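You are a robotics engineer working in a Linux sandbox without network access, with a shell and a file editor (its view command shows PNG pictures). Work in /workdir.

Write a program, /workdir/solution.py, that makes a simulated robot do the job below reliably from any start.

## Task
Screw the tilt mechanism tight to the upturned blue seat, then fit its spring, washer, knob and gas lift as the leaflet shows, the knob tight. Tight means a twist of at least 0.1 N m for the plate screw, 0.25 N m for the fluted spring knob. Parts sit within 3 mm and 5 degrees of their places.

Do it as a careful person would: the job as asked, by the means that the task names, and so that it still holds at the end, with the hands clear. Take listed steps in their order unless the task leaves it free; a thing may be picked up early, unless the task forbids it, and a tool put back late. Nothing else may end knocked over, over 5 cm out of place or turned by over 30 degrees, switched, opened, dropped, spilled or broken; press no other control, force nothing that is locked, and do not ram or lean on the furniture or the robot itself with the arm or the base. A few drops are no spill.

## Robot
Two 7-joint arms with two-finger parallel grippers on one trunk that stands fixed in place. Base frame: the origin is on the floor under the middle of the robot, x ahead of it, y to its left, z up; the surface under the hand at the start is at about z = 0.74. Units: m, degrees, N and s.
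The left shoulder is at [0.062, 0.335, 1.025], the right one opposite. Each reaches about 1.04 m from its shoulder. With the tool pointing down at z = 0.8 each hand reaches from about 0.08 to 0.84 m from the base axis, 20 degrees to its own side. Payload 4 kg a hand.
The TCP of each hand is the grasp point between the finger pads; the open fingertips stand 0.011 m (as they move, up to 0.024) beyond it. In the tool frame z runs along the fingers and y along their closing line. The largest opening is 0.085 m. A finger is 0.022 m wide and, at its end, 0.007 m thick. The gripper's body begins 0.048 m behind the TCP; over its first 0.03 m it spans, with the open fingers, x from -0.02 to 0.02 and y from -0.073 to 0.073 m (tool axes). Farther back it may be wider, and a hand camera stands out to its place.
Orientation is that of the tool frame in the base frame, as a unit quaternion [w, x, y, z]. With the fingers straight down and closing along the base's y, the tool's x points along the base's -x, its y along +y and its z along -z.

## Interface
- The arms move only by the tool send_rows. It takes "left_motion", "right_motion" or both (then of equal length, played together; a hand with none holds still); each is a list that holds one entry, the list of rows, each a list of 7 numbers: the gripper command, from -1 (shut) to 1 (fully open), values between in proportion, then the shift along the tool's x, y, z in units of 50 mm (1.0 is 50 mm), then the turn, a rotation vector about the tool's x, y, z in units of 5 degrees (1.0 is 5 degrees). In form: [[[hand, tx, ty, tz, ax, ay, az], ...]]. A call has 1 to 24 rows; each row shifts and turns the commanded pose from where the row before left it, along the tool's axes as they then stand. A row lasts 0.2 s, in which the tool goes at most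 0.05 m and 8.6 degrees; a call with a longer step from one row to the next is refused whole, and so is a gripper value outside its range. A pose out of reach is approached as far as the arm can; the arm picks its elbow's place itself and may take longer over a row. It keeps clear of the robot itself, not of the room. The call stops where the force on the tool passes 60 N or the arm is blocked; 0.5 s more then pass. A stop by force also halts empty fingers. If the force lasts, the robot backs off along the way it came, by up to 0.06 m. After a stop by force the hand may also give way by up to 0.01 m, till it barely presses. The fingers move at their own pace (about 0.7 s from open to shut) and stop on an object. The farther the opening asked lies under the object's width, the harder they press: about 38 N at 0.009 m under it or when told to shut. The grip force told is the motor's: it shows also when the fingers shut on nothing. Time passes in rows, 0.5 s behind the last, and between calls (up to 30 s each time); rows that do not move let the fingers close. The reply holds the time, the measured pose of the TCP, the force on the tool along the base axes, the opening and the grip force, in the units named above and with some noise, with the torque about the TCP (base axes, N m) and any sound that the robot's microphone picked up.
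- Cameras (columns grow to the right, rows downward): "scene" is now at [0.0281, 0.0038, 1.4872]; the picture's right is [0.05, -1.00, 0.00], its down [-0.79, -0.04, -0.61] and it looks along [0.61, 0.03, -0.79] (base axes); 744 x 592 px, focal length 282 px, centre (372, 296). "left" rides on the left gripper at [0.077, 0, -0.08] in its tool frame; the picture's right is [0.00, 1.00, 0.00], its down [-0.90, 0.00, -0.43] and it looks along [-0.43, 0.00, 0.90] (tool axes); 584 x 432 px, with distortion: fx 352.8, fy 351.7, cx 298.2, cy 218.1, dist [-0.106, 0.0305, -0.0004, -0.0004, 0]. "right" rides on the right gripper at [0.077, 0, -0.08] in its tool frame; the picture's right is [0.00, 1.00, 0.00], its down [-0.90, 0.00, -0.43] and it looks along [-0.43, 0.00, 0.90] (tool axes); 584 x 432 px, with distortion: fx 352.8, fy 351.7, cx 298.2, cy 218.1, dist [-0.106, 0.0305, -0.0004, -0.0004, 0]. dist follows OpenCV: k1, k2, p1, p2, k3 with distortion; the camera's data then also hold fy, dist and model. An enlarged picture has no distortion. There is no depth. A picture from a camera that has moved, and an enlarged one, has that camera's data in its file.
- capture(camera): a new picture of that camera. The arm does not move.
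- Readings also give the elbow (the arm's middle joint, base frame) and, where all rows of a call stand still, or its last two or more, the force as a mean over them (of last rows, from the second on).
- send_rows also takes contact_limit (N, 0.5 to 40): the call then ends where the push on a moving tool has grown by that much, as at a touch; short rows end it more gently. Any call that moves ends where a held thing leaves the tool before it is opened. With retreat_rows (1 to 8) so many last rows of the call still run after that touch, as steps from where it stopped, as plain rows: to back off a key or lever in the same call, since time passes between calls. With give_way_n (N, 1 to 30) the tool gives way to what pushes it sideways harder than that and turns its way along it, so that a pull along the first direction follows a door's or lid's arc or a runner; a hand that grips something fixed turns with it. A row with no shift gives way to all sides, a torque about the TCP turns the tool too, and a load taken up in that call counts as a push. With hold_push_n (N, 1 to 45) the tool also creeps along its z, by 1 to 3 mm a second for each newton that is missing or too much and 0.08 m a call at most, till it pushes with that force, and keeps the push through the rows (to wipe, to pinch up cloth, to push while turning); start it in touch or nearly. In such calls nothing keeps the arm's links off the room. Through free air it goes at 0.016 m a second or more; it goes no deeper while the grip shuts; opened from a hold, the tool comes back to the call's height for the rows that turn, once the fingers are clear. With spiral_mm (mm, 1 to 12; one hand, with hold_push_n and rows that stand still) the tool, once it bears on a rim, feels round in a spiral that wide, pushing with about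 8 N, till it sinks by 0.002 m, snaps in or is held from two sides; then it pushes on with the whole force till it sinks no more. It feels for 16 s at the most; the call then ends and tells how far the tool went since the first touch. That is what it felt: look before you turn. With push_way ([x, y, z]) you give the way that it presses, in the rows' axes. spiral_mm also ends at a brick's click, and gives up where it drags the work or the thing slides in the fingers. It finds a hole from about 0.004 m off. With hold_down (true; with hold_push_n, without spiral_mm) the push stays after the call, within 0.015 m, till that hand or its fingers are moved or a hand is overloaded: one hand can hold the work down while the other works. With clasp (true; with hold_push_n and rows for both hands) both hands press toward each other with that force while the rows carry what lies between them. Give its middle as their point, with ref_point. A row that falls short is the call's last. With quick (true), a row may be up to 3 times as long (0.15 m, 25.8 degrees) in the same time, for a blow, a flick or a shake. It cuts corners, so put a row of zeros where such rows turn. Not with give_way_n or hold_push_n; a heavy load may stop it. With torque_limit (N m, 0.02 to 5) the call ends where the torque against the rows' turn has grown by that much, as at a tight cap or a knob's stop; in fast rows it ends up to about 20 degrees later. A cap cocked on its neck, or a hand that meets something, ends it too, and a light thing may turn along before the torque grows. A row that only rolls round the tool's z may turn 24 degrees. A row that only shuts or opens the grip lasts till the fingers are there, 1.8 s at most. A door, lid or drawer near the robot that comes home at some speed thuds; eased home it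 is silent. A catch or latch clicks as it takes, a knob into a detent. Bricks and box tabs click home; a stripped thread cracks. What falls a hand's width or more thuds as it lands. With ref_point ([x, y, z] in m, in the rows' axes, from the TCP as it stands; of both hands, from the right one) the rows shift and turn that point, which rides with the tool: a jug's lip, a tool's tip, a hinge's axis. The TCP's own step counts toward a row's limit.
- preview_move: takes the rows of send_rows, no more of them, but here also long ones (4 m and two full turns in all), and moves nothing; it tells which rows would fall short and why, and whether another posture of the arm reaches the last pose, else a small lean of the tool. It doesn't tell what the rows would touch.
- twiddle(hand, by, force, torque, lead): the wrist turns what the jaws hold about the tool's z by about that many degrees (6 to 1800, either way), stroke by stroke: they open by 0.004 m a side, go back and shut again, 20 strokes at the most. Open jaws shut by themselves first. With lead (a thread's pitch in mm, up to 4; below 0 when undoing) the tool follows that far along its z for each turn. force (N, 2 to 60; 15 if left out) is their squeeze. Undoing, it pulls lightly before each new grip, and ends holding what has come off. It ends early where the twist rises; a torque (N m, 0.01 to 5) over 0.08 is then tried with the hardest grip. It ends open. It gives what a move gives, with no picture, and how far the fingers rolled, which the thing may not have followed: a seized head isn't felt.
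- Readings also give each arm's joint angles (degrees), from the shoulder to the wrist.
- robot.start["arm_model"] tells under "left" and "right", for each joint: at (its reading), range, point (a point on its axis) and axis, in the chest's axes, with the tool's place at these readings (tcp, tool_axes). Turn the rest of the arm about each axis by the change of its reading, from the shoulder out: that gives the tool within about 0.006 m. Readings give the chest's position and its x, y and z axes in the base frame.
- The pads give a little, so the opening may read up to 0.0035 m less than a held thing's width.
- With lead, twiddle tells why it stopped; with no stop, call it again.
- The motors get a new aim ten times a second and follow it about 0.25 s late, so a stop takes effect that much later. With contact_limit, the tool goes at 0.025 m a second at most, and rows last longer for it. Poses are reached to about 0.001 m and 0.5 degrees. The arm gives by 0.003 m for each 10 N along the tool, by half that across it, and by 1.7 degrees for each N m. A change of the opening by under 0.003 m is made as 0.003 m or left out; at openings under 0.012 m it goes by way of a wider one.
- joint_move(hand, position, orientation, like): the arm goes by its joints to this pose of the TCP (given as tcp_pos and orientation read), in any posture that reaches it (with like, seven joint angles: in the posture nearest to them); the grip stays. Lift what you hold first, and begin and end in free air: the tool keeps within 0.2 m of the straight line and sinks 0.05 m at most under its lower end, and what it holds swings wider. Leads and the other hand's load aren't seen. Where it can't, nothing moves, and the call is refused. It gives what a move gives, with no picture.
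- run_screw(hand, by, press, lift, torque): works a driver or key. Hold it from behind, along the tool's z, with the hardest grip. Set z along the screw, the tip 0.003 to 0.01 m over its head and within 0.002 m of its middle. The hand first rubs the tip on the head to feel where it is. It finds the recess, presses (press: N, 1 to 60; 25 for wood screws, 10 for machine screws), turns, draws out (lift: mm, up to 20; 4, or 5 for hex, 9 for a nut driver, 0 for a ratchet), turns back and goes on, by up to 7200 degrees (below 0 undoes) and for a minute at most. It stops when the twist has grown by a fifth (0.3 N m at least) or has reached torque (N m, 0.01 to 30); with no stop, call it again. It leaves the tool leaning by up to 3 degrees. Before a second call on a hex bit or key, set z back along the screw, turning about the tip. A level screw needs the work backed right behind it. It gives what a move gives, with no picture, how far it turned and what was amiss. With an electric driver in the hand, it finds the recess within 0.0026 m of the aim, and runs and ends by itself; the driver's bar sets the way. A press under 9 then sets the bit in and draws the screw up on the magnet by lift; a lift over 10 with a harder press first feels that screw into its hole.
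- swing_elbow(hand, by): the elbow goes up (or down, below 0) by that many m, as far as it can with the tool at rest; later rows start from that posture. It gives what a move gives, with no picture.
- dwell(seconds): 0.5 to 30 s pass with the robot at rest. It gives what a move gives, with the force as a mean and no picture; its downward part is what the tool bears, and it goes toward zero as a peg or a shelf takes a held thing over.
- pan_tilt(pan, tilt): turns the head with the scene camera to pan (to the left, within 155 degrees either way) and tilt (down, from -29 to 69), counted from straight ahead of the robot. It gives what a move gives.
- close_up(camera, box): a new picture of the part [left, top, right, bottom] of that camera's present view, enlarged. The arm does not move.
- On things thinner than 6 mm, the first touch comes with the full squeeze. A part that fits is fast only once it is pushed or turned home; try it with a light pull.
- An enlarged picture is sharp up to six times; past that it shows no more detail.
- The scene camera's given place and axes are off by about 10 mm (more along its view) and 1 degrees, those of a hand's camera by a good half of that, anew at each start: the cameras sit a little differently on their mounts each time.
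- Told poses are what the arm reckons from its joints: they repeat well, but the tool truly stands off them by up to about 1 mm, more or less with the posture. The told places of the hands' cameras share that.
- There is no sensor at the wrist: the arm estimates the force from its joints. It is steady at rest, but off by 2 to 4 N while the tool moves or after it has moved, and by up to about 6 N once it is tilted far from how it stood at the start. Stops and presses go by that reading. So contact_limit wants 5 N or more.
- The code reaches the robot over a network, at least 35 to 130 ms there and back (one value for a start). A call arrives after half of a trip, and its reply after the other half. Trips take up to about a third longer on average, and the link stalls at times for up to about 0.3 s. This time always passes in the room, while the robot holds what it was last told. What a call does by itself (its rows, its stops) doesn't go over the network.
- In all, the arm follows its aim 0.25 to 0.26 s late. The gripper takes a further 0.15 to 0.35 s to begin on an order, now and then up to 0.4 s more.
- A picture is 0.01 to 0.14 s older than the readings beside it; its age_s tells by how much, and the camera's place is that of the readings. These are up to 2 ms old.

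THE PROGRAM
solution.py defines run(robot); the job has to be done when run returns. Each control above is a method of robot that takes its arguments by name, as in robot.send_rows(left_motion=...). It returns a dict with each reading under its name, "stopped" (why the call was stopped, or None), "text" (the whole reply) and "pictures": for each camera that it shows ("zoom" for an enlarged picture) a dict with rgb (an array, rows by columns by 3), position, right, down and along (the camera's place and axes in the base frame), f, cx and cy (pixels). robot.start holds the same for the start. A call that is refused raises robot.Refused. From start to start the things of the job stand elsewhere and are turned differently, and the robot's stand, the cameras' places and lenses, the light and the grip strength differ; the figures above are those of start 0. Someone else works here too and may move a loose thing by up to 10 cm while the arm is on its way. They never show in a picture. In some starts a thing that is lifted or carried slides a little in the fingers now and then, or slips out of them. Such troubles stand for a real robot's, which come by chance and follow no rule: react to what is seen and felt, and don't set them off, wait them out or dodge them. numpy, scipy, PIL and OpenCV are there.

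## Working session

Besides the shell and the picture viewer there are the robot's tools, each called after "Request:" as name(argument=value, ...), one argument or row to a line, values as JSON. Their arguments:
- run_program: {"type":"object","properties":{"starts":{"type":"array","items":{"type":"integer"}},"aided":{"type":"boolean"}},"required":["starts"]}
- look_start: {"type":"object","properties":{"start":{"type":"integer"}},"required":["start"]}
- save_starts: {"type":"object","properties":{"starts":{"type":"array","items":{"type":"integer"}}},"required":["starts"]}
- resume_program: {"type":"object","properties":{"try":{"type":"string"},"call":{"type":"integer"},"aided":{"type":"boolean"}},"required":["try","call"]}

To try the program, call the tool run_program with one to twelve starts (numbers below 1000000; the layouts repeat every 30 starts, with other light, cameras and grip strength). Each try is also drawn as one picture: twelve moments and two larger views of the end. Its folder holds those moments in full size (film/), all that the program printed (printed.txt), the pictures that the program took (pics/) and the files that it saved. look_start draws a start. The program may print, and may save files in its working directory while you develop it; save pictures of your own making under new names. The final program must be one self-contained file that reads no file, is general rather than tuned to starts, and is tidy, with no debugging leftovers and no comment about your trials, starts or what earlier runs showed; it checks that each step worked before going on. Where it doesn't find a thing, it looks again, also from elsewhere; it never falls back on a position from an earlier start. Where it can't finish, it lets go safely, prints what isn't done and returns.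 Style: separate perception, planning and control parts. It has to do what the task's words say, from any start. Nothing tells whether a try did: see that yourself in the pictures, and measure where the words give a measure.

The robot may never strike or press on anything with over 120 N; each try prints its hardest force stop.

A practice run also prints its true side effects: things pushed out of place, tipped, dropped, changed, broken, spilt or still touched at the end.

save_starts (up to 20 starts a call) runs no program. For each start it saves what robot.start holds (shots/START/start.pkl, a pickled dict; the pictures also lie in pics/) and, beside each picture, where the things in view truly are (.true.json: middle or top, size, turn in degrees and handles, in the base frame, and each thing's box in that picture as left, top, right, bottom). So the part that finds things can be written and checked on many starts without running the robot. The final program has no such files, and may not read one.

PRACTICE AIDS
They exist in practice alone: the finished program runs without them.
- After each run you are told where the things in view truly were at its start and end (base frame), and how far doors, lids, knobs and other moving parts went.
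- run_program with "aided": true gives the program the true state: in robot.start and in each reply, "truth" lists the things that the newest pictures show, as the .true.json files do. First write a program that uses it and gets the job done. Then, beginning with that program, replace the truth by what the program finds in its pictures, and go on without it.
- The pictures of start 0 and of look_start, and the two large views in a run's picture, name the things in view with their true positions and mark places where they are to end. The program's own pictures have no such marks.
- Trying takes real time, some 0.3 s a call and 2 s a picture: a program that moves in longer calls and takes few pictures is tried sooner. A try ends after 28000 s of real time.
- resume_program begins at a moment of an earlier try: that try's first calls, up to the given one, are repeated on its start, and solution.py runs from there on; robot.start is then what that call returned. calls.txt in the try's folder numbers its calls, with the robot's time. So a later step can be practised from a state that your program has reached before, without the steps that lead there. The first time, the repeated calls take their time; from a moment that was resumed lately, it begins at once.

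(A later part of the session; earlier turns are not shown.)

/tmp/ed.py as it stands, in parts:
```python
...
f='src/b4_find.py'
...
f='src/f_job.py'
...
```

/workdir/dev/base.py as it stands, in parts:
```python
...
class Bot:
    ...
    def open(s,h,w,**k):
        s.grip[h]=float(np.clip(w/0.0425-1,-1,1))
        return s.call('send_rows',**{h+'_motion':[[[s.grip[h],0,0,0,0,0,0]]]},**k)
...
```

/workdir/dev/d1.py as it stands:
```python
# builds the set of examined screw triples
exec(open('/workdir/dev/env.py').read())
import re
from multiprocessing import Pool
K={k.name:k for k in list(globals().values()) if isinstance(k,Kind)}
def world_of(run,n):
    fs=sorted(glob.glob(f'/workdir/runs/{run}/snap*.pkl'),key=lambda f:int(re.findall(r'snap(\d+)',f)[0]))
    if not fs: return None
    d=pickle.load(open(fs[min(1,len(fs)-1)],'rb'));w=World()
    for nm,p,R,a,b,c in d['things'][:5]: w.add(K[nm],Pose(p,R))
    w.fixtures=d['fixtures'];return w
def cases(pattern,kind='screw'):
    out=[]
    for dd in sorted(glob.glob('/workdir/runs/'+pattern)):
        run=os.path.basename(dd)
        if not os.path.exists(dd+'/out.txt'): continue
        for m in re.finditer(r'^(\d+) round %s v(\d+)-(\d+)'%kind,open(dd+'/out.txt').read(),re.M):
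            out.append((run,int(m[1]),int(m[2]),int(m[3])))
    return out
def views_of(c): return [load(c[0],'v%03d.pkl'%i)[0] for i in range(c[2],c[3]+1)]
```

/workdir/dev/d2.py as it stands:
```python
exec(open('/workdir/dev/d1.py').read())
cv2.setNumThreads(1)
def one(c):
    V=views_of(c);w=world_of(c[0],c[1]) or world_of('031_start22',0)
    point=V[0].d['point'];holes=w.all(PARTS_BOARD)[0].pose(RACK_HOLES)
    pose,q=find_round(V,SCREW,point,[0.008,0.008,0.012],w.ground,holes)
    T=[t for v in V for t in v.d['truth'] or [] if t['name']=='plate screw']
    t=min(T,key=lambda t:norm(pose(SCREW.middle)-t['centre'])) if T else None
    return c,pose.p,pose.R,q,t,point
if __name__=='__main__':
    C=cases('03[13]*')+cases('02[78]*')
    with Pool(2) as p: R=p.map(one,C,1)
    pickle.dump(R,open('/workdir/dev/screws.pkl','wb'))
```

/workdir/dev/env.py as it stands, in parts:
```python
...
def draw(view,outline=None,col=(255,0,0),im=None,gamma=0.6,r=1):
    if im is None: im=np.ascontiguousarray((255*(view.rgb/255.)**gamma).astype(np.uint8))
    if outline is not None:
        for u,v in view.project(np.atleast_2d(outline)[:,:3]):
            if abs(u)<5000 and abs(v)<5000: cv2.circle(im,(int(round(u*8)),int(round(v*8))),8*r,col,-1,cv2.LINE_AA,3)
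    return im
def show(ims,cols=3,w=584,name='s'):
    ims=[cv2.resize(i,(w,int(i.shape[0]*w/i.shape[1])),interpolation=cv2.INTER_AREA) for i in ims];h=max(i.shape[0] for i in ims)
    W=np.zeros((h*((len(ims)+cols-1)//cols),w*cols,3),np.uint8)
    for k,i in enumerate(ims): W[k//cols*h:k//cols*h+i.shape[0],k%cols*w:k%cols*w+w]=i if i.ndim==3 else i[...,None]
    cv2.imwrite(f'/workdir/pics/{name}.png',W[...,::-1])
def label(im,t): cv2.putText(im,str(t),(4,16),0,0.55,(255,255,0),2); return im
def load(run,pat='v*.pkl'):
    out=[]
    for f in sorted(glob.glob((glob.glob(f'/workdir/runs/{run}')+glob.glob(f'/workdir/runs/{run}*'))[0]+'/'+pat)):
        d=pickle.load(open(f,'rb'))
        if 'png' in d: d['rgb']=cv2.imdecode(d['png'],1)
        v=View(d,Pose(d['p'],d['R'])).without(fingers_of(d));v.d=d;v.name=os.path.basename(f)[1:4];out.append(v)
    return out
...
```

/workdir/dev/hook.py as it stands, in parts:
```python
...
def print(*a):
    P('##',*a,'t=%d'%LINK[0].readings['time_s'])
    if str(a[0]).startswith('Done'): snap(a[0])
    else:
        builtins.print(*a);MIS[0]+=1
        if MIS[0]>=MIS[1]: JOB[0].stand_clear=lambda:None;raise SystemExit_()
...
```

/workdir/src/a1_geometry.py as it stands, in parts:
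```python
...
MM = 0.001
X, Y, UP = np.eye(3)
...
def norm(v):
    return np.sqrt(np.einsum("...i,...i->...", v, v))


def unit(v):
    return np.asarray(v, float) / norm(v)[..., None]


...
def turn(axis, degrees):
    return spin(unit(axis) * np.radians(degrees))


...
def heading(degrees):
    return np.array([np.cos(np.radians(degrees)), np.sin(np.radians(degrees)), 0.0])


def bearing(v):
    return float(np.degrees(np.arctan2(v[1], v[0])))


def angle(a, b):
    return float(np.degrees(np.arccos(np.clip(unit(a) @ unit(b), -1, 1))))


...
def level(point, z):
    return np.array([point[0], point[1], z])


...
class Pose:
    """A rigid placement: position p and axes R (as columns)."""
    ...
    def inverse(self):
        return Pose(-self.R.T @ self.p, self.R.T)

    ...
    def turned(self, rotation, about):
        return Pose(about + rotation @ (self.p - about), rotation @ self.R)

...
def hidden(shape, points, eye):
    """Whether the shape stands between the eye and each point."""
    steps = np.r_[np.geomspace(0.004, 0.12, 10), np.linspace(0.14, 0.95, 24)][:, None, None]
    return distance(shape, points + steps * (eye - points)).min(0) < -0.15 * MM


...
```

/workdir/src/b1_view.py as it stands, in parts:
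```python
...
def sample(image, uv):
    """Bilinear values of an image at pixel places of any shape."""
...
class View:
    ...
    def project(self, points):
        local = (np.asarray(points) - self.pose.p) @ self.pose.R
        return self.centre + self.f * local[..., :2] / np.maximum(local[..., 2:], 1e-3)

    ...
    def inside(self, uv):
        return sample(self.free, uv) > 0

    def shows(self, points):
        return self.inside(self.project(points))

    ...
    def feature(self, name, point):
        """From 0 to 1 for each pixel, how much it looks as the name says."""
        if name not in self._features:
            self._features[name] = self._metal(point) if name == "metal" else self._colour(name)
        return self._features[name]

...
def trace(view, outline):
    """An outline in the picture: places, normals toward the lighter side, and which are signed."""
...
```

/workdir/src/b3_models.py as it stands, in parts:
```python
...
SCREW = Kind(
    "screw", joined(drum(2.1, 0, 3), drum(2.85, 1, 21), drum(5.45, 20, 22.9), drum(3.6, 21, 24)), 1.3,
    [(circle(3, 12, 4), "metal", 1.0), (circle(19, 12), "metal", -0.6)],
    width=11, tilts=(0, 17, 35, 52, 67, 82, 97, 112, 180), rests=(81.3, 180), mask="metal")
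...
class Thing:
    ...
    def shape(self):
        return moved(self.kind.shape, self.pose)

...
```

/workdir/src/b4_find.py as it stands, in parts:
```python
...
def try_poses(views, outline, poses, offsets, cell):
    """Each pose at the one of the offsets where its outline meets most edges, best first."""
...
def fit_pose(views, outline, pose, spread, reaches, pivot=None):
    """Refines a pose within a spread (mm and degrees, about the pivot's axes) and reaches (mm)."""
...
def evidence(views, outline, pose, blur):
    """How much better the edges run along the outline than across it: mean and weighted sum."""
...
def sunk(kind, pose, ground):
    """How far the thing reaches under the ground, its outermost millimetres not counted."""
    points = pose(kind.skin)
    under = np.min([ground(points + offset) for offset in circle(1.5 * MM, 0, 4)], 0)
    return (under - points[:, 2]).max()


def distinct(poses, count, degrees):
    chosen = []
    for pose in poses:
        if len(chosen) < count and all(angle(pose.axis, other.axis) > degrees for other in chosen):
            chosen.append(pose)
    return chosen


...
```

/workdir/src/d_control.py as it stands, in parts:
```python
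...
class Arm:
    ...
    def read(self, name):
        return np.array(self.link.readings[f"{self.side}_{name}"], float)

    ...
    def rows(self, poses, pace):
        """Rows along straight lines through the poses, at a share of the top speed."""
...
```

View /workdir/pics/s.png

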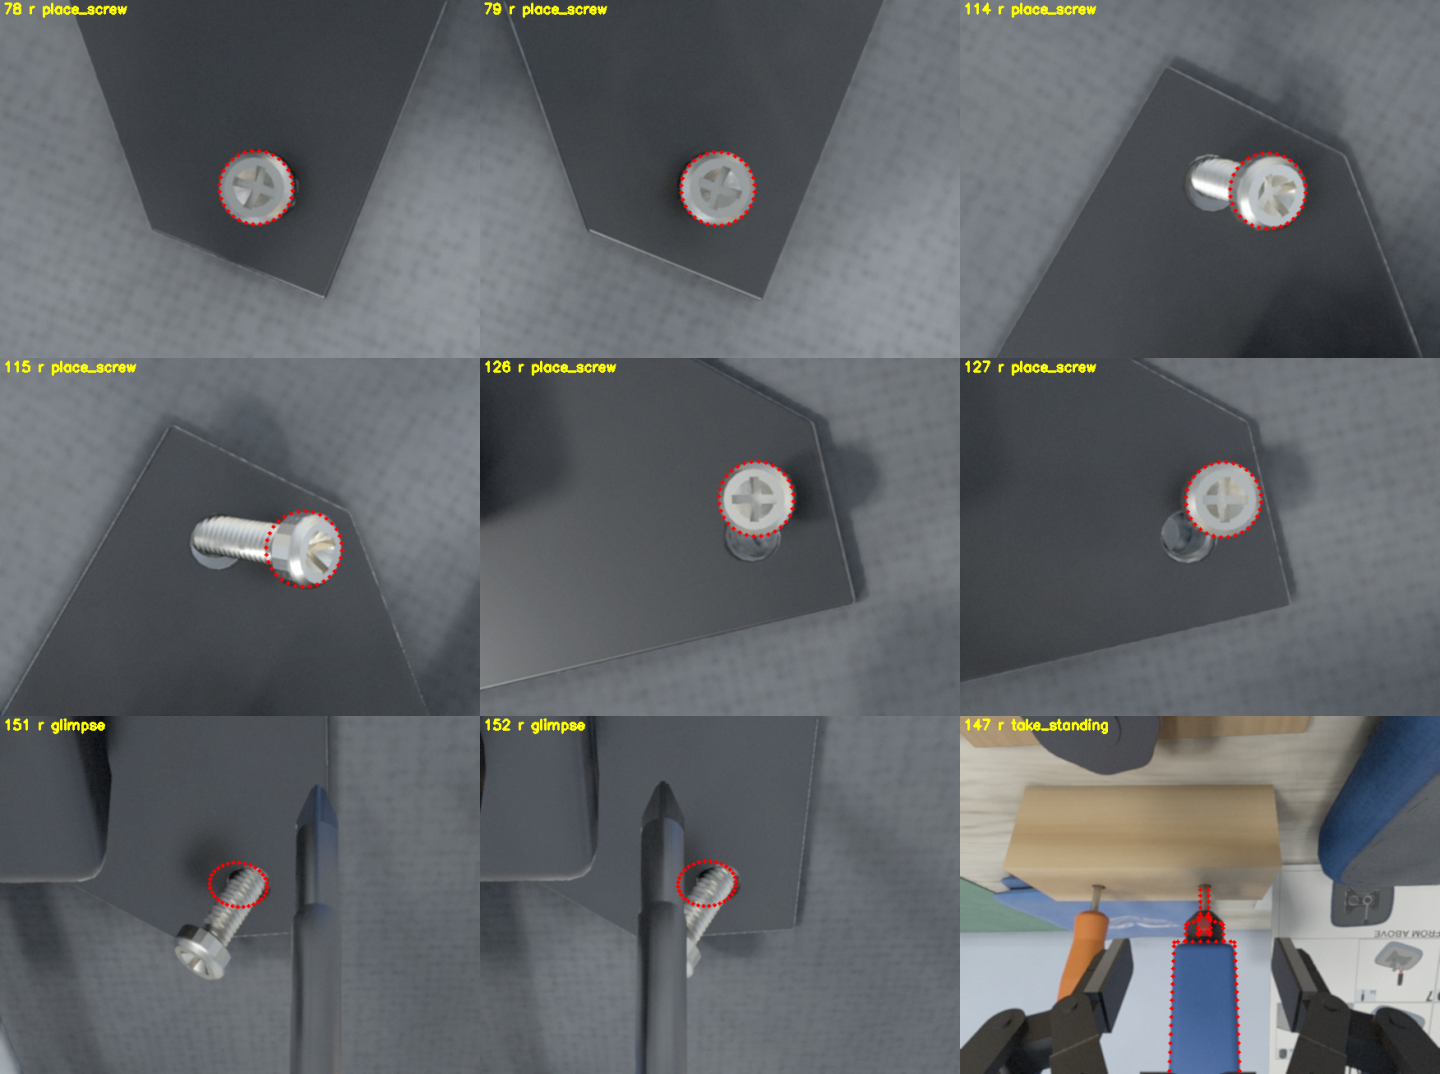

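```bash
cd /workdir; sed -i "s/C=cases('03\[13\]\*')+cases('02\[78\]\*')/C=cases('033*')/" dev/d2.py; export OMP_NUM_THREADS=1 OPENBLAS_NUM_THREADS=1; time python3 dev/d2.py; python3 - <<'E'
exec(open('/workdir/dev/d1.py').read())
R=pickle.load(open('/workdir/dev/screws.pkl','rb'));ims=[]
good=[r for r in R if r[4] and norm(Pose(r[1],r[2])(SCREW.middle)-r[4]['centre'])<0.004]
print(len(R),len(good))
for c,p,Rm,q,t,pt in sorted(good,key=lambda r:r[3])[:18]:
    v=views_of(c)[1];u=v.project(Pose(p,Rm)(SCREW.middle));im=draw(v,gamma=0.9)
    ims.append(label(cv2.getRectSubPix(im,(260,260),tuple(map(float,u))),'%s %d q%.2f'%(c[0][-2:],c[2],q)))
show(ims,6,260)
E
```

```text
98 56
real	2m6.364s
user	4m4.337s
sys	0m4.361s
```

View /workdir/pics/s.png

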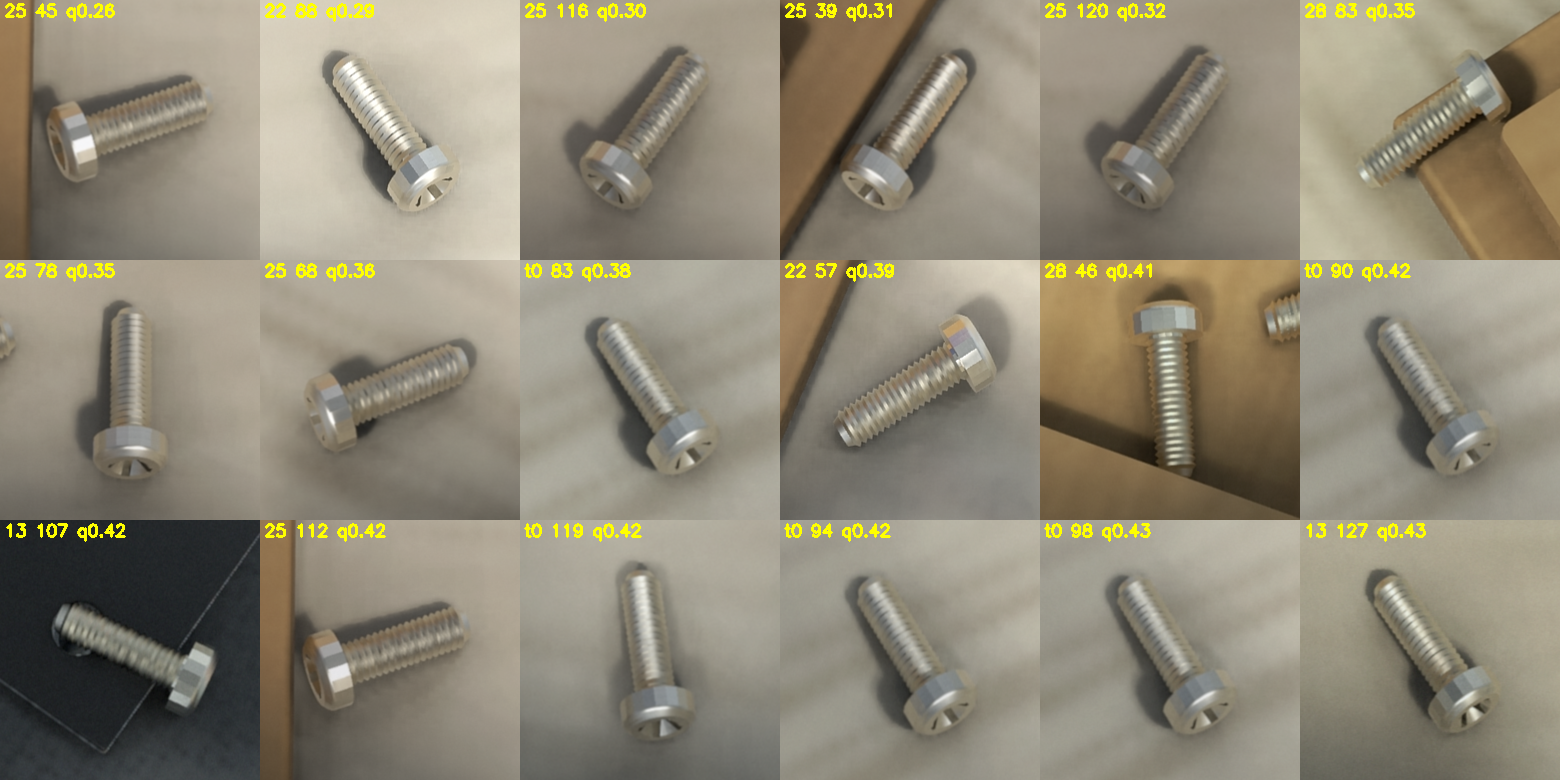

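```bash
cd /workdir; cat > dev/d3.py <<'E'
exec(open('/workdir/dev/d1.py').read())
cv2.setNumThreads(1)
def thread(views,pose,rates=(0.93,1.0,1.07)):
    z=np.arange(2,19,0.125)*MM;out=[]
    for view in views:
        eye=pose.inverse()(view.eye)
        pts=np.array([2.7*MM*heading(bearing(eye)+a) for a in (-40,-20,0,20,40)])[:,None]+z[:,None]*UP
        seen=view.shows(pose(pts))&~hidden(SCREW.shape[2:],pts.reshape(-1,3),eye).reshape(pts.shape[:2])
        L=sample(view.tone[...,0],view.project(pose(pts)))
        L=(L-ndimage.gaussian_filter1d(L,6,axis=1))*seen
        F=np.abs(np.fft.rfft(L*np.hanning(len(z)),1024,axis=1))**2;f=np.fft.rfftfreq(1024,0.125)
        P=F.mean(0);band=(f>0.85)&(f<1.15)
        out.append((np.sqrt(P[band].max())/len(z)*4,P[band].sum()/(P.sum()+1e-9),f[band][P[band].argmax()]))
    return np.array(out)
def fill(views,pose):
    pts=np.array([z*MM*UP for z in np.arange(2,23,2)]);o=[]
    for v in views:
        m=v.feature('metal',pose.p);uv=v.project(pose(pts));o.append(sample(m,uv)[v.inside(uv)])
    o=np.concatenate(o);return o.mean() if len(o) else 0
if __name__=='__main__':
  R=pickle.load(open('/workdir/dev/screws.pkl','rb'));rows=[]
  for c,p,Rm,q,t,pt in R:
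    pose=Pose(p,Rm);e=norm(pose(SCREW.middle)-t['centre']) if t else 9
    V=views_of(c);T=thread(V,pose);w=world_of(c[0],0)
    rows.append((e<0.004,q,'%s %3d e%5.1f tilt %3.0f q %.2f amp %.3f share %.2f f %.2f fill %.2f sunk %.1f'%(c[0][9:],c[2],e*1e3,pose.tilt,q,np.median(T[:,0]),np.median(T[:,1]),np.median(T[:,2]),fill(V,pose),1e3*sunk(SCREW,pose,w.ground))))
  for g,q,s in sorted(rows):
    if g or q>0.2: print('T' if g else 'F',s)
E
python3 dev/d3.py
```

```text
F 28 112 e 36.6 tilt 105 q 0.21 amp 0.001 share 0.10 f 0.88 fill 0.70 sunk 10.5
F 28  61 e 15.9 tilt  81 q 0.21 amp 0.003 share 0.05 f 1.01 fill 0.10 sunk 0.5
F 3  39 e 44.6 tilt  77 q 0.23 amp 0.016 share 0.09 f 0.94 fill 0.30 sunk 5.0
F 3  45 e 91.0 tilt 113 q 0.23 amp 0.010 share 0.08 f 0.87 fill 0.69 sunk -7.8
F 9  69 e127.2 tilt  85 q 0.24 amp 0.029 share 0.11 f 0.98 fill 0.53 sunk 0.3
F 28 135 e 35.6 tilt  81 q 0.24 amp 0.024 share 0.09 f 0.88 fill 0.42 sunk 1.5
F 28  67 e 47.8 tilt  75 q 0.24 amp 0.015 share 0.08 f 0.91 fill 0.33 sunk 5.1
F 13  60 e 15.7 tilt  81 q 0.24 amp 0.035 share 0.07 f 0.85 fill 0.33 sunk 9.3
F 0  46 e120.2 tilt  55 q 0.24 amp 0.007 share 0.04 f 0.91 fill 0.89 sunk -8.7
F 3  54 e 47.4 tilt  73 q 0.24 amp 0.017 share 0.10 f 0.90 fill 0.29 sunk 5.8
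F 28 102 e 32.6 tilt  74 q 0.25 amp 0.014 share 0.09 f 0.89 fill 0.38 sunk 5.3
F 28  58 e 64.2 tilt  76 q 0.26 amp 0.013 share 0.08 f 0.90 fill 0.36 sunk 5.1
F 9 111 e138.1 tilt 116 q 0.26 amp 0.011 share 0.02 f 0.94 fill 0.40 sunk 2.3
F 13  69 e 18.8 tilt  76 q 0.26 amp 0.016 share 0.07 f 0.90 fill 0.31 sunk 5.0
F 9  78 e 60.7 tilt  81 q 0.26 amp 0.017 share 0.08 f 0.85 fill 0.35 sunk 7.6
F 9 124 e133.1 tilt  46 q 0.27 amp 0.002 share 0.06 f 0.92 fill 0.39 sunk 3.1
F 28 115 e 35.2 tilt  74 q 0.27 amp 0.028 share 0.08 f 0.90 fill 0.41 sunk 4.4
F 28  98 e 35.2 tilt  77 q 0.28 amp 0.028 share 0.09 f 1.08 fill 0.39 sunk 3.4
F 28  55 e 34.9 tilt  76 q 0.28 amp 0.029 share 0.08 f 0.85 fill 0.40 sunk 3.1
F 28 142 e 34.7 tilt  74 q 0.28 amp 0.031 share 0.09 f 0.86 fill 0.42 sunk 4.2
F 28  94 e 34.7 tilt  77 q 0.28 amp 0.027 share 0.09 f 1.06 fill 0.41 sunk 3.6
F 25  48 e 57.4 tilt 116 q 0.29 amp 0.040 share 0.06 f 0.85 fill 0.39 sunk 1.3
F 3  42 e 45.5 tilt 117 q 0.32 amp 0.040 share 0.07 f 0.85 fill 0.43 sunk 0.5
F 3  98 e 96.7 tilt  12 q 0.35 amp 0.002 share 0.05 f 1.05 fill 0.73 sunk 23.1
F 13  66 e 50.9 tilt 119 q 0.36 amp 0.049 share 0.08 f 0.85 fill 0.44 sunk 0.9
F 3  57 e 53.1 tilt  12 q 0.40 amp 0.006 share 0.05 f 0.85 fill 0.84 sunk 28.0
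T 25  45 e  1.2 tilt  81 q 0.26 amp 0.049 share 0.49 f 0.99 fill 1.00 sunk 0.8
T 22  88 e  1.4 tilt  81 q 0.29 amp 0.112 share 0.71 f 1.00 fill 1.00 sunk -0.1
T 25 116 e  1.4 tilt  81 q 0.30 amp 0.069 share 0.75 f 1.00 fill 1.00 sunk -0.3
T 25  39 e  0.8 tilt  81 q 0.31 amp 0.066 share 0.78 f 1.00 fill 1.00 sunk -0.1
T 25 120 e  1.0 tilt  81 q 0.32 amp 0.055 share 0.67 f 1.00 fill 1.00 sunk 1.0
T 28  83 e  1.2 tilt  81 q 0.35 amp 0.107 share 0.73 f 1.00 fill 1.00 sunk 1.3
T 25  78 e  0.5 tilt  81 q 0.35 amp 0.091 share 0.91 f 1.00 fill 1.00 sunk 0.5
T 25  68 e  0.3 tilt  81 q 0.36 amp 0.062 share 0.63 f 1.00 fill 1.00 sunk 0.7
T 0  83 e  1.8 tilt  81 q 0.38 amp 0.057 share 0.74 f 1.00 fill 1.00 sunk 1.8
T 22  57 e  1.3 tilt  81 q 0.39 amp 0.092 share 0.62 f 1.00 fill 1.00 sunk -0.2
T 28  46 e  1.5 tilt  81 q 0.41 amp 0.068 share 0.89 f 1.01 fill 1.00 sunk 0.2
T 0  90 e  1.2 tilt  81 q 0.42 amp 0.077 share 0.72 f 1.00 fill 1.00 sunk 1.3
T 13 107 e  0.4 tilt  81 q 0.42 amp 0.067 share 0.63 f 0.95 fill 0.96 sunk 1.6
T 25 112 e  0.6 tilt  81 q 0.42 amp 0.045 share 0.36 f 1.00 fill 1.00 sunk -0.0
T 0 119 e  0.9 tilt  81 q 0.42 amp 0.085 share 0.86 f 1.00 fill 1.00 sunk 1.3
T 0  94 e  1.4 tilt  81 q 0.42 amp 0.059 share 0.73 f 1.00 fill 1.00 sunk 1.6
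T 0  98 e  1.1 tilt  81 q 0.43 amp 0.061 share 0.81 f 1.00 fill 1.00 sunk 1.4
T 13 127 e  0.9 tilt  81 q 0.43 amp 0.081 share 0.70 f 0.99 fill 0.99 sunk 1.3
T 9 101 e  0.5 tilt  81 q 0.43 amp 0.068 share 0.80 f 1.00 fill 1.00 sunk 0.4
T 0  62 e  2.0 tilt  81 q 0.43 amp 0.084 share 0.55 f 1.00 fill 1.00 sunk 1.7
T 20  64 e  1.0 tilt  81 q 0.43 amp 0.092 share 0.71 f 1.00 fill 1.00 sunk 0.8
T 20  77 e  0.9 tilt  81 q 0.44 amp 0.108 share 0.75 f 1.00 fill 1.00 sunk 0.7
T 0  66 e  1.8 tilt  81 q 0.45 amp 0.051 share 0.65 f 1.00 fill 1.00 sunk 1.9
T 0 131 e  1.7 tilt  81 q 0.45 amp 0.057 share 0.61 f 1.00 fill 1.00 sunk 1.5
T 25  98 e  1.0 tilt  73 q 0.45 amp 0.108 share 0.67 f 0.98 fill 1.00 sunk 2.3
T 20  60 e  0.9 tilt  81 q 0.45 amp 0.062 share 0.50 f 0.99 fill 1.00 sunk 1.3
T 20  50 e  1.1 tilt  81 q 0.46 amp 0.064 share 0.50 f 1.00 fill 1.00 sunk 1.1
T 9  63 e  0.8 tilt  81 q 0.46 amp 0.099 share 0.73 f 1.00 fill 1.00 sunk 0.1
T 28  49 e  1.0 tilt  81 q 0.46 amp 0.066 share 0.51 f 1.00 fill 1.00 sunk 0.7
T 25  42 e  0.7 tilt  81 q 0.46 amp 0.144 share 0.84 f 1.00 fill 1.00 sunk -0.6
T 13 123 e  0.9 tilt  90 q 0.46 amp 0.087 share 0.61 f 1.00 fill 0.98 sunk -0.1
T 9  72 e  0.6 tilt  76 q 0.47 amp 0.068 share 0.60 f 1.00 fill 1.00 sunk -0.2
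T 13  91 e  0.6 tilt  81 q 0.47 amp 0.044 share 0.43 f 1.00 fill 1.00 sunk 0.1
T 28 131 e  1.2 tilt  81 q 0.47 amp 0.053 share 0.32 f 1.00 fill 1.00 sunk 0.6
T 20  40 e  1.1 tilt  81 q 0.48 amp 0.152 share 0.91 f 1.00 fill 1.00 sunk 0.5
T 0  40 e  1.4 tilt  81 q 0.48 amp 0.053 share 0.65 f 1.00 fill 1.00 sunk 1.4
T 13  95 e  0.3 tilt  81 q 0.48 amp 0.068 share 0.60 f 1.00 fill 1.00 sunk 0.2
T 0  37 e  1.7 tilt  81 q 0.48 amp 0.089 share 0.72 f 0.99 fill 1.00 sunk 1.8
T 22  54 e  0.5 tilt  81 q 0.48 amp 0.068 share 0.43 f 0.98 fill 1.00 sunk -0.0
T 9  91 e  1.0 tilt  81 q 0.49 amp 0.070 share 0.69 f 1.00 fill 1.00 sunk 0.4
T 13 136 e  0.6 tilt  75 q 0.49 amp 0.094 share 0.75 f 0.99 fill 1.00 sunk 1.5
T 20  34 e  1.1 tilt  81 q 0.50 amp 0.075 share 0.54 f 1.00 fill 1.00 sunk -0.0
T 3  36 e  0.9 tilt  81 q 0.50 amp 0.048 share 0.29 f 1.00 fill 1.00 sunk 0.6
T 25  58 e  2.4 tilt   3 q 0.50 amp 0.003 share 0.01 f 0.90 fill 1.00 sunk 9.3
T 22  63 e  0.2 tilt   1 q 0.50 amp 0.009 share 0.02 f 0.85 fill 1.00 sunk 8.7
T 28 158 e  1.8 tilt   1 q 0.50 amp 0.011 share 0.01 f 0.85 fill 1.00 sunk 1.1
T 22  60 e  0.4 tilt   3 q 0.50 amp 0.008 share 0.03 f 0.85 fill 1.00 sunk 8.5
T 13  51 e  1.0 tilt  81 q 0.50 amp 0.042 share 0.42 f 1.00 fill 1.00 sunk 0.8
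T 9  60 e  0.2 tilt  58 q 0.51 amp 0.036 share 0.46 f 0.98 fill 1.00 sunk 0.2
T 13  54 e  0.3 tilt  81 q 0.51 amp 0.066 share 0.73 f 0.99 fill 1.00 sunk 0.2
T 3  33 e  1.2 tilt   1 q 0.51 amp 0.008 share 0.01 f 0.85 fill 1.00 sunk 9.4
T 25  36 e  0.8 tilt   6 q 0.51 amp 0.002 share 0.03 f 0.85 fill 1.00 sunk 8.7
T 22  92 e  1.1 tilt  72 q 0.52 amp 0.080 share 0.56 f 0.99 fill 1.00 sunk 0.5
T 0  59 e  1.7 tilt 114 q 0.54 amp 0.029 share 0.55 f 1.00 fill 1.00 sunk 1.0
T 20  37 e  1.0 tilt 180 q 0.56 amp 0.003 share 0.01 f 0.99 fill 1.00 sunk -0.5
T 20  31 e  0.8 tilt 180 q 0.56 amp 0.003 share 0.01 f 0.85 fill 1.00 sunk 0.2
```

```bash
cd /workdir; grep -h "^[0-9]* measure" runs/033_start28/out.txt runs/033_start13/out.txt | cut -c1-120; python3 - <<'E'
exec(open('/workdir/dev/d1.py').read())
ims=[]
for run in ('033_start28','033_start13','033_start9'):
    V=[v for v in load(run,'v0[0-4]*.pkl') if 'over_holes' in v.d['tag']]
    for v in V[:2]+V[4:][-6:]:
        u=v.project(v.d['point']);im=draw(v,gamma=0.6)
        ims.append(label(cv2.getRectSubPix(im,(150,150),tuple(map(float,u))),v.name))
show(ims,8,200)
E
```

```text
72 measure seat v12 [647.9 103.8 795.0] 0.07 err [-0.1 -1.2 0.4] tilt 0/0
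79 measure tilt mechanism v14 [567.8 437.8 749.0] 0.15 err [-0.2 -0.1 -0.1] tilt 0/0
114 measure tilt mechanism v17 [648.4 103.5 795.0] 0.00 err [0.4 -0.5 -0.1] tilt 0/0
145 measure tilt mechanism v20 [648.8 103.6 795.0] -0.03 err [0.8 -0.4 -0.1] tilt 0/0
178 measure tilt mechanism v23 [647.9 103.9 795.0] 0.70 err [-0.1 -0.6 -0.1] tilt 0/0
210 measure tilt mechanism v26 [648.2 96.5 795.0] -0.21 err [0.2 0.3 -0.1] tilt 0/0
243 measure tilt mechanism v29 [647.7 104.1 795.0] 0.18 err [-0.3 -0.7 -0.1] tilt 0/0
73 measure seat v12 [647.2 103.5 795.0] -0.02 err [-0.8 -1.5 0.4] tilt 0/0
82 measure tilt mechanism v14 [580.4 440.5 749.0] 3.36 err [-0.7 -1.1 -0.1] tilt 0/0
116 measure tilt mechanism v17 [647.4 103.7 795.0] 0.31 err [-0.6 -0.1 -0.1] tilt 0/0
148 measure tilt mechanism v20 [646.2 104.5 795.0] -0.22 err [-0.8 -0.6 -0.1] tilt 0/0
180 measure tilt mechanism v23 [647.0 103.3 795.0] 0.38 err [-1.0 -0.4 -0.1] tilt 0/0
211 measure tilt mechanism v26 [645.8 103.3 795.0] -0.11 err [-1.2 -0.8 -0.1] tilt 0/0
244 measure tilt mechanism v29 [646.9 103.2 795.0] 0.48 err [-1.1 -0.5 -0.1] tilt 0/0
283 measure tilt mechanism v34 [647.2 104.0 794.7] -0.03 err [-0.8 -1.0 -0.4] tilt 0/0
```

View /workdir/pics/s.png

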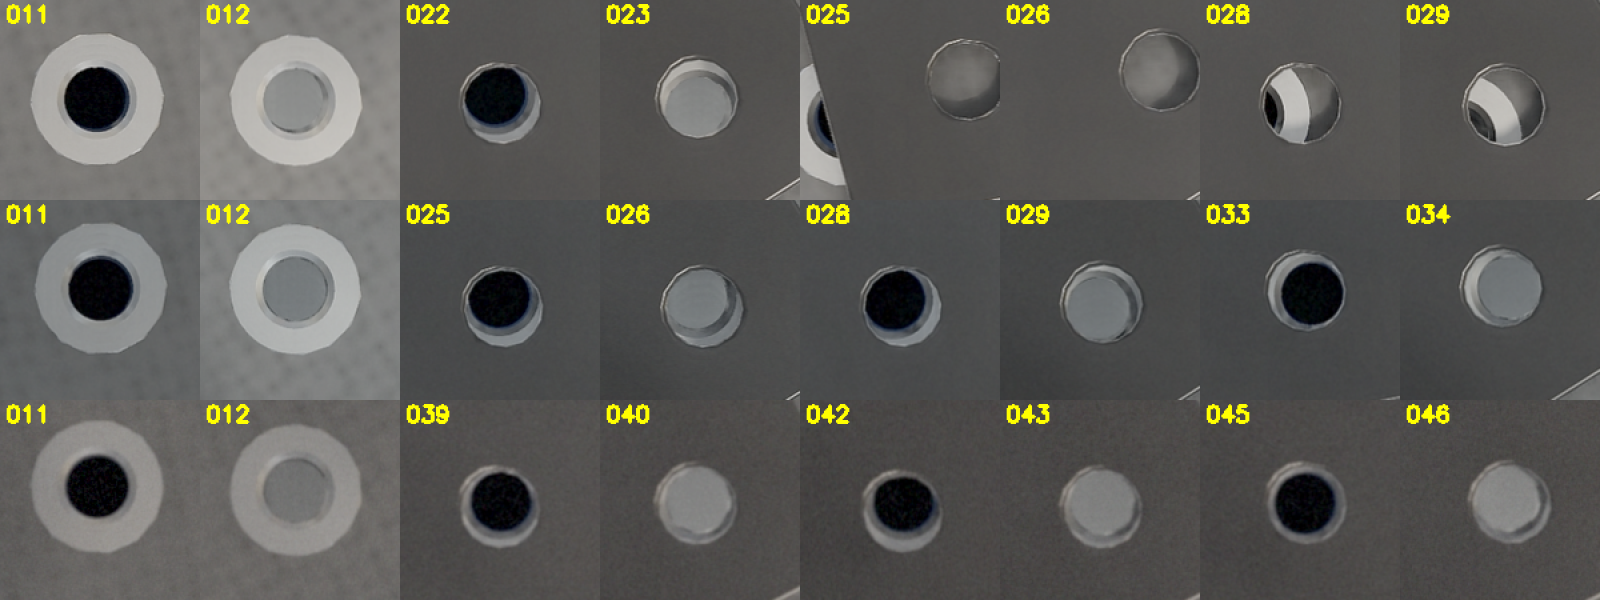

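```bash
cd /workdir; sed -n '/^12[5-9] /p;/^13[0-8] /p' runs/033_start13/trace.txt | cut -c1-150; echo; sed -n '/^18[5-9] /p;/^19[0-9] /p;/^20[0-3] /p' runs/033_start28/trace.txt | cut -c1-170; head -c 600 runs/033_start13/calls.txt
```

```text
125 145.1 send_rows l 2  [647.7 91.2 835.0] F [0.8, 0.7, 1.9] T [-0.19, 0.19, -0.08] op [76.3] 
126 146.0 send_rows l 2  [647.7 91.4 835.0] F [0.3, -0.1, 2.6] T [0.01, 0.2, -0.02] op [76.3] 
127 147.0 send_rows l 2  [647.4 91.8 835.0] F [-0.4, 0.4, 2.6] T [-0.02, 0.14, -0.07] op [76.3] 
128 148.3 send_rows l 4 {'contact_limit': 9} [647.5 91.7 822.7] F [1.6, 0.5, 1.4] T [-0.18, 0.41, -0.2] op [76.3] 
129 149.7 send_rows l 1  [647.1 92.0 822.6] F [2.6, 1.0, 0.9] T [-0.16, 0.6, -0.25] op [58.1] 
130 150.8 send_rows l 3  [647.2 91.8 835.2] F [0.7, 0.8, -6.9] T [-0.25, 0.43, -0.19] op [58.1] 
133 151.9 send_rows l 2  [646.9 91.8 833.9] F [-0.1, 0.5, -6.9] T [-0.35, 0.22, -0.36] op [58.1] 
134 152.8 send_rows l 2  [647.0 91.5 834.6] F [0.2, -0.2, -7.1] T [-0.14, 0.18, -0.03] op [58.1] 
135 154.5 send_rows l 4 {'contact_limit': 5.0} [647.3 92.2 822.2] F [1.6, 1.1, -2.8] T [-0.23, 0.58, -0.14] op [58.1] stopped in row 4 (left hand): th
136 155.5 send_rows l 2 {'contact_limit': 6.0} [646.9 92.4 822.2] F [1.4, -1.0, -1.2] T [0.06, 0.55, -0.01] op [58.1] 
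137 157.2 send_rows l 1  [647.1 92.5 822.4] F [1.1, 1.0, 2.0] T [0.04, 0.29, -0.16] op [76.3] 
138 158.6 send_rows l 4  [647.2 92.5 855.3] F [-0.4, 2.0, 2.0] T [-0.26, 0.16, -0.1] op [76.3] 

185 221.8 send_rows l 1  [648.2 92.1 913.5] F [-0.6, 0.4, 0.9] T [0.11, -0.1, 0.07] op [76.4] 
186 223.4 send_rows l 5  [648.1 92.1 847.1] F [-1.1, -0.9, 1.0] T [0.22, -0.2, 0.04] op [76.4] 
187 224.4 send_rows l 2  [648.0 92.0 835.1] F [-0.7, -0.1, 1.6] T [0.17, -0.09, -0.05] op [76.4] 
188 225.9 send_rows l 4 {'contact_limit': 9} [647.9 92.2 823.1] F [-0.5, 0.8, 1.6] T [-0.04, -0.22, 0.07] op [76.4] 
189 227.3 send_rows l 1  [647.6 92.7 819.5] F [-1.0, -0.7, -6.5] T [0.1, -0.34, 0.02] op [58.0] 
190 228.5 send_rows l 3  [647.7 91.6 834.3] F [-0.7, 0.5, -6.3] T [-0.05, -0.02, 0.0] op [58.0] 
193 229.7 send_rows l 2  [647.5 92.8 831.9] F [-0.7, 0.3, -5.8] T [-0.15, -0.05, 0.09] op [58.0] 
194 230.7 send_rows l 2  [647.8 92.9 831.4] F [-0.7, 0.2, -5.2] T [0.18, -0.09, 0.18] op [58.0] 
195 231.8 send_rows l 2  [647.0 92.9 831.9] F [-0.2, -0.2, -5.8] T [-0.09, -0.01, 0.08] op [58.0] 
196 232.8 send_rows l 2  [647.9 92.7 831.3] F [-0.5, 0.1, -5.9] T [0.03, -0.14, 0.11] op [58.0] 
197 234.5 send_rows l 4 {'contact_limit': 5.0} [648.1 92.5 819.6] F [-1.0, 0.7, -2.5] T [0.0, 0.03, 0.15] op [58.0] stopped in row 4 (left hand): the force 
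198 235.9 send_rows l 2 {'contact_limit': 6.0} [648.0 92.5 819.5] F [-0.6, 1.0, -3.7] T [0.06, -0.31, 0.12] op [58.0] stopped in row 2 (left hand): the force 
199 237.3 send_rows l 1  [648.2 92.5 819.6] F [-0.3, -0.1, 0.3] T [-0.05, -0.04, 0.15] op [76.4] 
200 238.7 send_rows l 4  [647.7 91.8 854.5] F [-1.4, -0.2, -0.4] T [-0.07, -0.23, 0.08] op [76.4] 
201 240.0 send_rows l 1  [647.7 91.8 854.4] F [-1.4, -0.4, -0.4] T [-0.04, -0.21, 0.09] op [85.2] 
203 241.1 send_rows l 2  [648.3 92.1 895.0] F [0.0, 0.7, 0.9] T [-0.31, -0.02, 0.01] op [85.2] 
1 0.1 s close_up
2 0.1 s close_up
3 1.3 s send_rows
4 1.3 s close_up
5 2.5 s send_rows
6 2.6 s close_up
7 5.7 s send_rows
8 5.8 s preview_move
9 11.1 s send_rows
10 13.1 s send_rows
11 13.1 s close_up
12 13.2 s close_up
13 14.6 s send_rows
14 14.7 s close_up
15 16.1 s send_rows
16 16.1 s close_up
17 18.9 s send_rows
18 19.1 s preview_move
19 24.4 s send_rows
20 26.4 s send_rows
21 27.3 s send_rows
22 27.4 s capture
23 27.5 s close_up
24 27.8 s preview_move
25 27.8 s preview_move
26 31.1 s send_rows
27 32.1 s send_rows
28 32.1 s close_up
29 33.7 s send_rows
30 33.8 s close_up
31 34.0 s preview_
```

```bash
cd /workdir; python3 - <<'E'
import re,glob,numpy as np
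np.set_printoptions(precision=2,suppress=True,linewidth=200)
for d in sorted(glob.glob('runs/033*')):
    M=[(int(m[1]),np.array(m[2].split(),float),float(m[3])) for m in re.finditer(r'^(\d+) measure tilt mechanism v\d+ \[([^\]]*)\] (\S+)',open(d+'/out.txt').read(),re.M)]
    T=[(int(m[1]),np.array(m[2].split(),float),float(m[3])) for m in re.finditer(r'^(\d+) \S+ send_rows l .*?\[([-\d. ]*)\] F.*op \[([\d.]*)\]',open(d+'/trace.txt').read(),re.M)]
    A=[];B=[];Yv=[];W=[]
    for (n0,p0,y0),(n1,p1,y1) in zip(M,M[1:]):
        H=[t for t in T if n0<t[0]<n1 and 56<t[2]<60]
        if not H: continue
        take,rel=H[0][1],H[-1][1]
        A.append(p1[0]-rel[0]);B.append(p1[0]-p0[0]-(rel[0]-take[0]));Yv.append(p1[1]-p0[1]-(rel[1]-take[1]));W.append(y1)
    print(d[5:],'A',np.array(A),'B',np.array(B),'y',np.array(Yv),'yaw',np.array(W))
E
```

```text
033_start0 A [0.7 0. ] B [ 0.6 -0.2] y [0.5 0. ] yaw [-0.57 -0.06]
033_start13 A [-0.4 -0.7 -0.1 -0.5 -0.2 -0.8] B [ 0.5 -1.  -0.5 -0.9 -0.6 -0.4] y [ 0.4  0.4 -0.2  0.2  0.4  0. ] yaw [ 0.31 -0.22  0.38 -0.11  0.48 -0.03]
033_start20 A [0.1] B [0.1] y [0.] yaw [-0.18]
033_start22 A [-0.4  0.1 -0.1  0.1 -0.3  0.   0.7  0. ] B [-0.8  0.3  0.7  0.3 -0.7  0.4  0.3  0.2] y [ 0.7 -0.2  0.3 -0.4  0.5 -0.4  0.8 -0.2] yaw [ 0.25  0.19 -0.36 -0.55  0.43 -0.2  -0.08  0.02]
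033_start25 A [0.  0.6] B [-0.3  0.1] y [-0.2  0.7] yaw [ 0.23 -0.03]
033_start28 A [0.4 0.4 0.  0.2 0.1] B [ 0.9  0.6 -0.3 -0.1 -0.7] y [-0.5 -0.1  0.3 -7.2 -0. ] yaw [ 0.   -0.03  0.7  -0.21  0.18]
033_start3 A [-0.5 -0.4] B [-0.5 -0.2] y [0.2 0.3] yaw [-0.29 -0.18]
033_start9 A [ 0.6  0.  -0.1 -0.7 -0.4 -0.4 -0.5 -0.4 -0.6  0.4] B [ 1.1 -0.9  0.2 -0.9 -0.7  0.  -0.8 -0.6 -1.  -0.2] y [ 0.2  0.5 -1.   0.1  0.6  0.7 -0.8  0.8  0.6 -0.7] yaw [-0.32  0.37 -0.51 -0.05 -0.12  0.8   0.12  0.08  0.33 -0.14]
```

```bash
cd /workdir; cat dev/sub.py; cat > dev/d4.py <<'E'
exec(open('/workdir/dev/d1.py').read())
cv2.setNumThreads(1)
def held_cases(pattern,name):
    out=[]
    for dd in sorted(glob.glob('/workdir/runs/'+pattern)):
        run=os.path.basename(dd);txt=open(dd+'/out.txt').read();F={f[0]:f for f in pickle.load(open(dd+'/fits.pkl','rb'))};first=False
        for l in txt.split('\n'):
            if ' took ' in l: first=True
            m=re.match(r'\d+  held %s v(\d+)'%name,l)
            if m and first: out.append((run,int(m[1]),Pose(*F[int(m[1])][2]),Pose(*F[int(m[1])][3])));first=False
    return out
def new_held(view, kind, pose, pivot,k=4):
    cell = min(0.8 * kind.spacing, 1.5 * MM)
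    step = np.degrees(2 * cell / kind.length)
    poses = [pose.turned(turn(pose.R[:, 1], a * step) @ turn(pose.R[:, 0], b * step), pose(pivot))
             for a in range(-5, 6) for b in (range(-2, 3) if kind is SCREW else [0])]
    offsets = np.arange(-6, 7)[:, None] * cell * unit(np.cross(pose.R[:, 1], pose(pivot) - view.eye))
    others = distinct(try_poses([view], kind.outline, poses, offsets, cell), 4, 0.9 * step)
    results = []
    for fitted, doubt in [(pose, 0.0)] + [(other, 0.06+0.004*angle(other.axis,pose.axis)) for other in others]:
        for reaches in ([1.5, 1.0], [0.6, 0.4]):
            fitted = fit_pose([view], kind.outline, fitted, np.array([0.7, 0.3, 0.7, 1, 1.5, 0])/k,
                              cell / MM * np.array(reaches), fitted @ Pose(pivot))
        results.append((fitted, evidence([view], kind.outline, fitted, 0.2 * cell)[0] - doubt))
    return max(results, key=lambda result: result[1])
if __name__=='__main__':
  for run,n,g,old in held_cases('033*','screw'):
    v=load(run,'v%03d.pkl'%n)[0];T=v.d['tool'];pitch=np.degrees(np.arcsin(-T.R[2,0]))
    if pitch<-20: continue
    t=min([t for t in v.d['truth'] if t['name']=='plate screw'],key=lambda t:norm(g(SCREW.middle)-t['centre']))
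    h=unit(level(-T.R[:,0]*np.sign(1),0));B=np.array([h,np.cross(UP,h),UP])
    s='%s %3d p%3.0f true tilt %2d'%(run[9:],n,pitch,t['tilt'])
    new,q=new_held(v,SCREW,g,0.0216*UP)
    for nm,p in(('prior',g),('old',old),('new',new)): s+=' | %s %s %2.0f'%(nm,np.array2string(B@(p(SCREW.middle)-t['centre'])*1e3,formatter={'float':lambda x:'%4.1f'%x}),p.tilt)
    print(s,'q %.2f'%q)
E
python3 dev/d4.py
```

```text
def sub(f,a,b,n=1):
    f='/workdir/'+f
    s=open(f).read(); assert s.count(a)>=1,(f,a); open(f,'w').write(s.replace(a,b) if n==0 else s.replace(a,b,n))
def between(f,a,b,new):
    f='/workdir/'+f;s=open(f).read();i=s.index(a);j=s.index(b,i) if b else len(s);open(f,'w').write(s[:i]+new+s[j:])
0  72 p 35 true tilt  1 | prior [ 1.2  0.2  0.7]  0 | old [ 0.1 -0.0  0.6]  4 | new [ 1.0 -0.1 -0.3]  1 q 0.48
0 125 p 35 true tilt  1 | prior [ 0.1 -0.9  0.5]  0 | old [-2.7 -1.1  0.9]  4 | new [ 0.0 -1.1 -0.2]  1 q 0.52
0 137 p 35 true tilt  1 | prior [ 1.1 -0.1  0.1]  0 | old [ 0.3 -0.3  0.5]  4 | new [ 1.1 -0.2  0.1]  1 q 0.60
20  46 p 35 true tilt  3 | prior [ 0.7 -1.1 -0.3]  0 | old [ 0.8 -0.8  0.2]  4 | new [ 1.0 -0.7 -0.2]  1 q 0.56
20  56 p 27 true tilt  0 | prior [ 0.9 -0.7  0.3]  0 | old [ 1.3 -0.3 -0.0]  3 | new [ 1.0 -0.6  0.2]  1 q 0.58
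20  83 p 35 true tilt  2 | prior [ 0.4 -0.7 -1.0]  0 | old [-0.8 -0.4  0.3]  2 | new [ 0.7 -0.4 -0.4]  1 q 0.56
22  69 p  0 true tilt  1 | prior [-0.1 -0.7 -0.4]  0 | old [ 0.6 -0.7 -0.6]  1 | new [ 0.3 -0.6 -0.2]  0 q 0.62
22  78 p-15 true tilt  4 | prior [-0.9 -0.3 -0.3]  0 | old [-0.4  0.5 -0.3]  3 | new [-0.5 -0.0 -0.3]  1 q 0.55
22  84 p 35 true tilt  0 | prior [ 0.3 -0.7  0.8]  0 | old [ 1.1 -0.7  0.5]  0 | new [ 0.3 -0.7  0.9]  0 q 0.64
22  98 p 53 true tilt  3 | prior [-0.6 -1.2  0.4]  0 | old [ 0.8 -0.8  0.1]  3 | new [-0.5 -1.1 -0.1]  1 q 0.43
25  54 p  0 true tilt 11 | prior [ 2.4 -0.2 -0.3]  0 | old [-2.0 -0.9  4.9]  9 | new [ 2.7 -0.5 -0.3]  1 q 0.50
25  64 p -0 true tilt 14 | prior [-2.4  0.2 -1.0]  0 | old [-1.7  0.3  2.7] 14 | new [ 0.3  0.0 -0.7] 15 q 0.47
25  74 p 27 true tilt  1 | prior [ 0.3  0.2  0.2]  0 | old [-0.3 -0.2  0.4]  2 | new [ 0.2 -0.0  0.1]  1 q 0.65
25 126 p 41 true tilt  0 | prior [ 0.4 -0.6  0.6]  0 | old [ 0.1 -0.7  0.7]  1 | new [ 0.4 -0.6  0.6]  0 q 0.61
28 148 p 47 true tilt  2 | prior [-0.3 -0.1 -1.0]  0 | old [ 1.0  0.4 -0.9]  3 | new [-0.2  0.4 -0.6]  1 q 0.52
28 164 p -0 true tilt  2 | prior [-0.9 -0.7 -1.4]  0 | old [-2.5 -0.3  4.4]  2 | new [ 0.7 -0.3 -0.4]  1 q 0.60
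3  86 p -0 true tilt  4 | prior [-0.3 -0.1 -1.8]  0 | old [ 0.4 -0.9 -1.4]  2 | new [ 0.1 -0.4 -1.7]  1 q 0.57
3  92 p 41 true tilt  3 | prior [ 2.4 -0.6  0.6]  0 | old [ 2.1 -1.0  0.4]  2 | new [ 2.5 -1.0  0.3]  1 q 0.60
9  84 p 27 true tilt  3 | prior [ 0.1 -0.5  0.5]  0 | old [-1.6 -0.2  1.8]  3 | new [ 0.3 -0.2  0.9]  1 q 0.57
9  97 p 35 true tilt  1 | prior [ 0.2 -0.2  1.5]  0 | old [-0.1 -0.3  1.2]  2 | new [ 0.2 -0.3  1.1]  0 q 0.57
```

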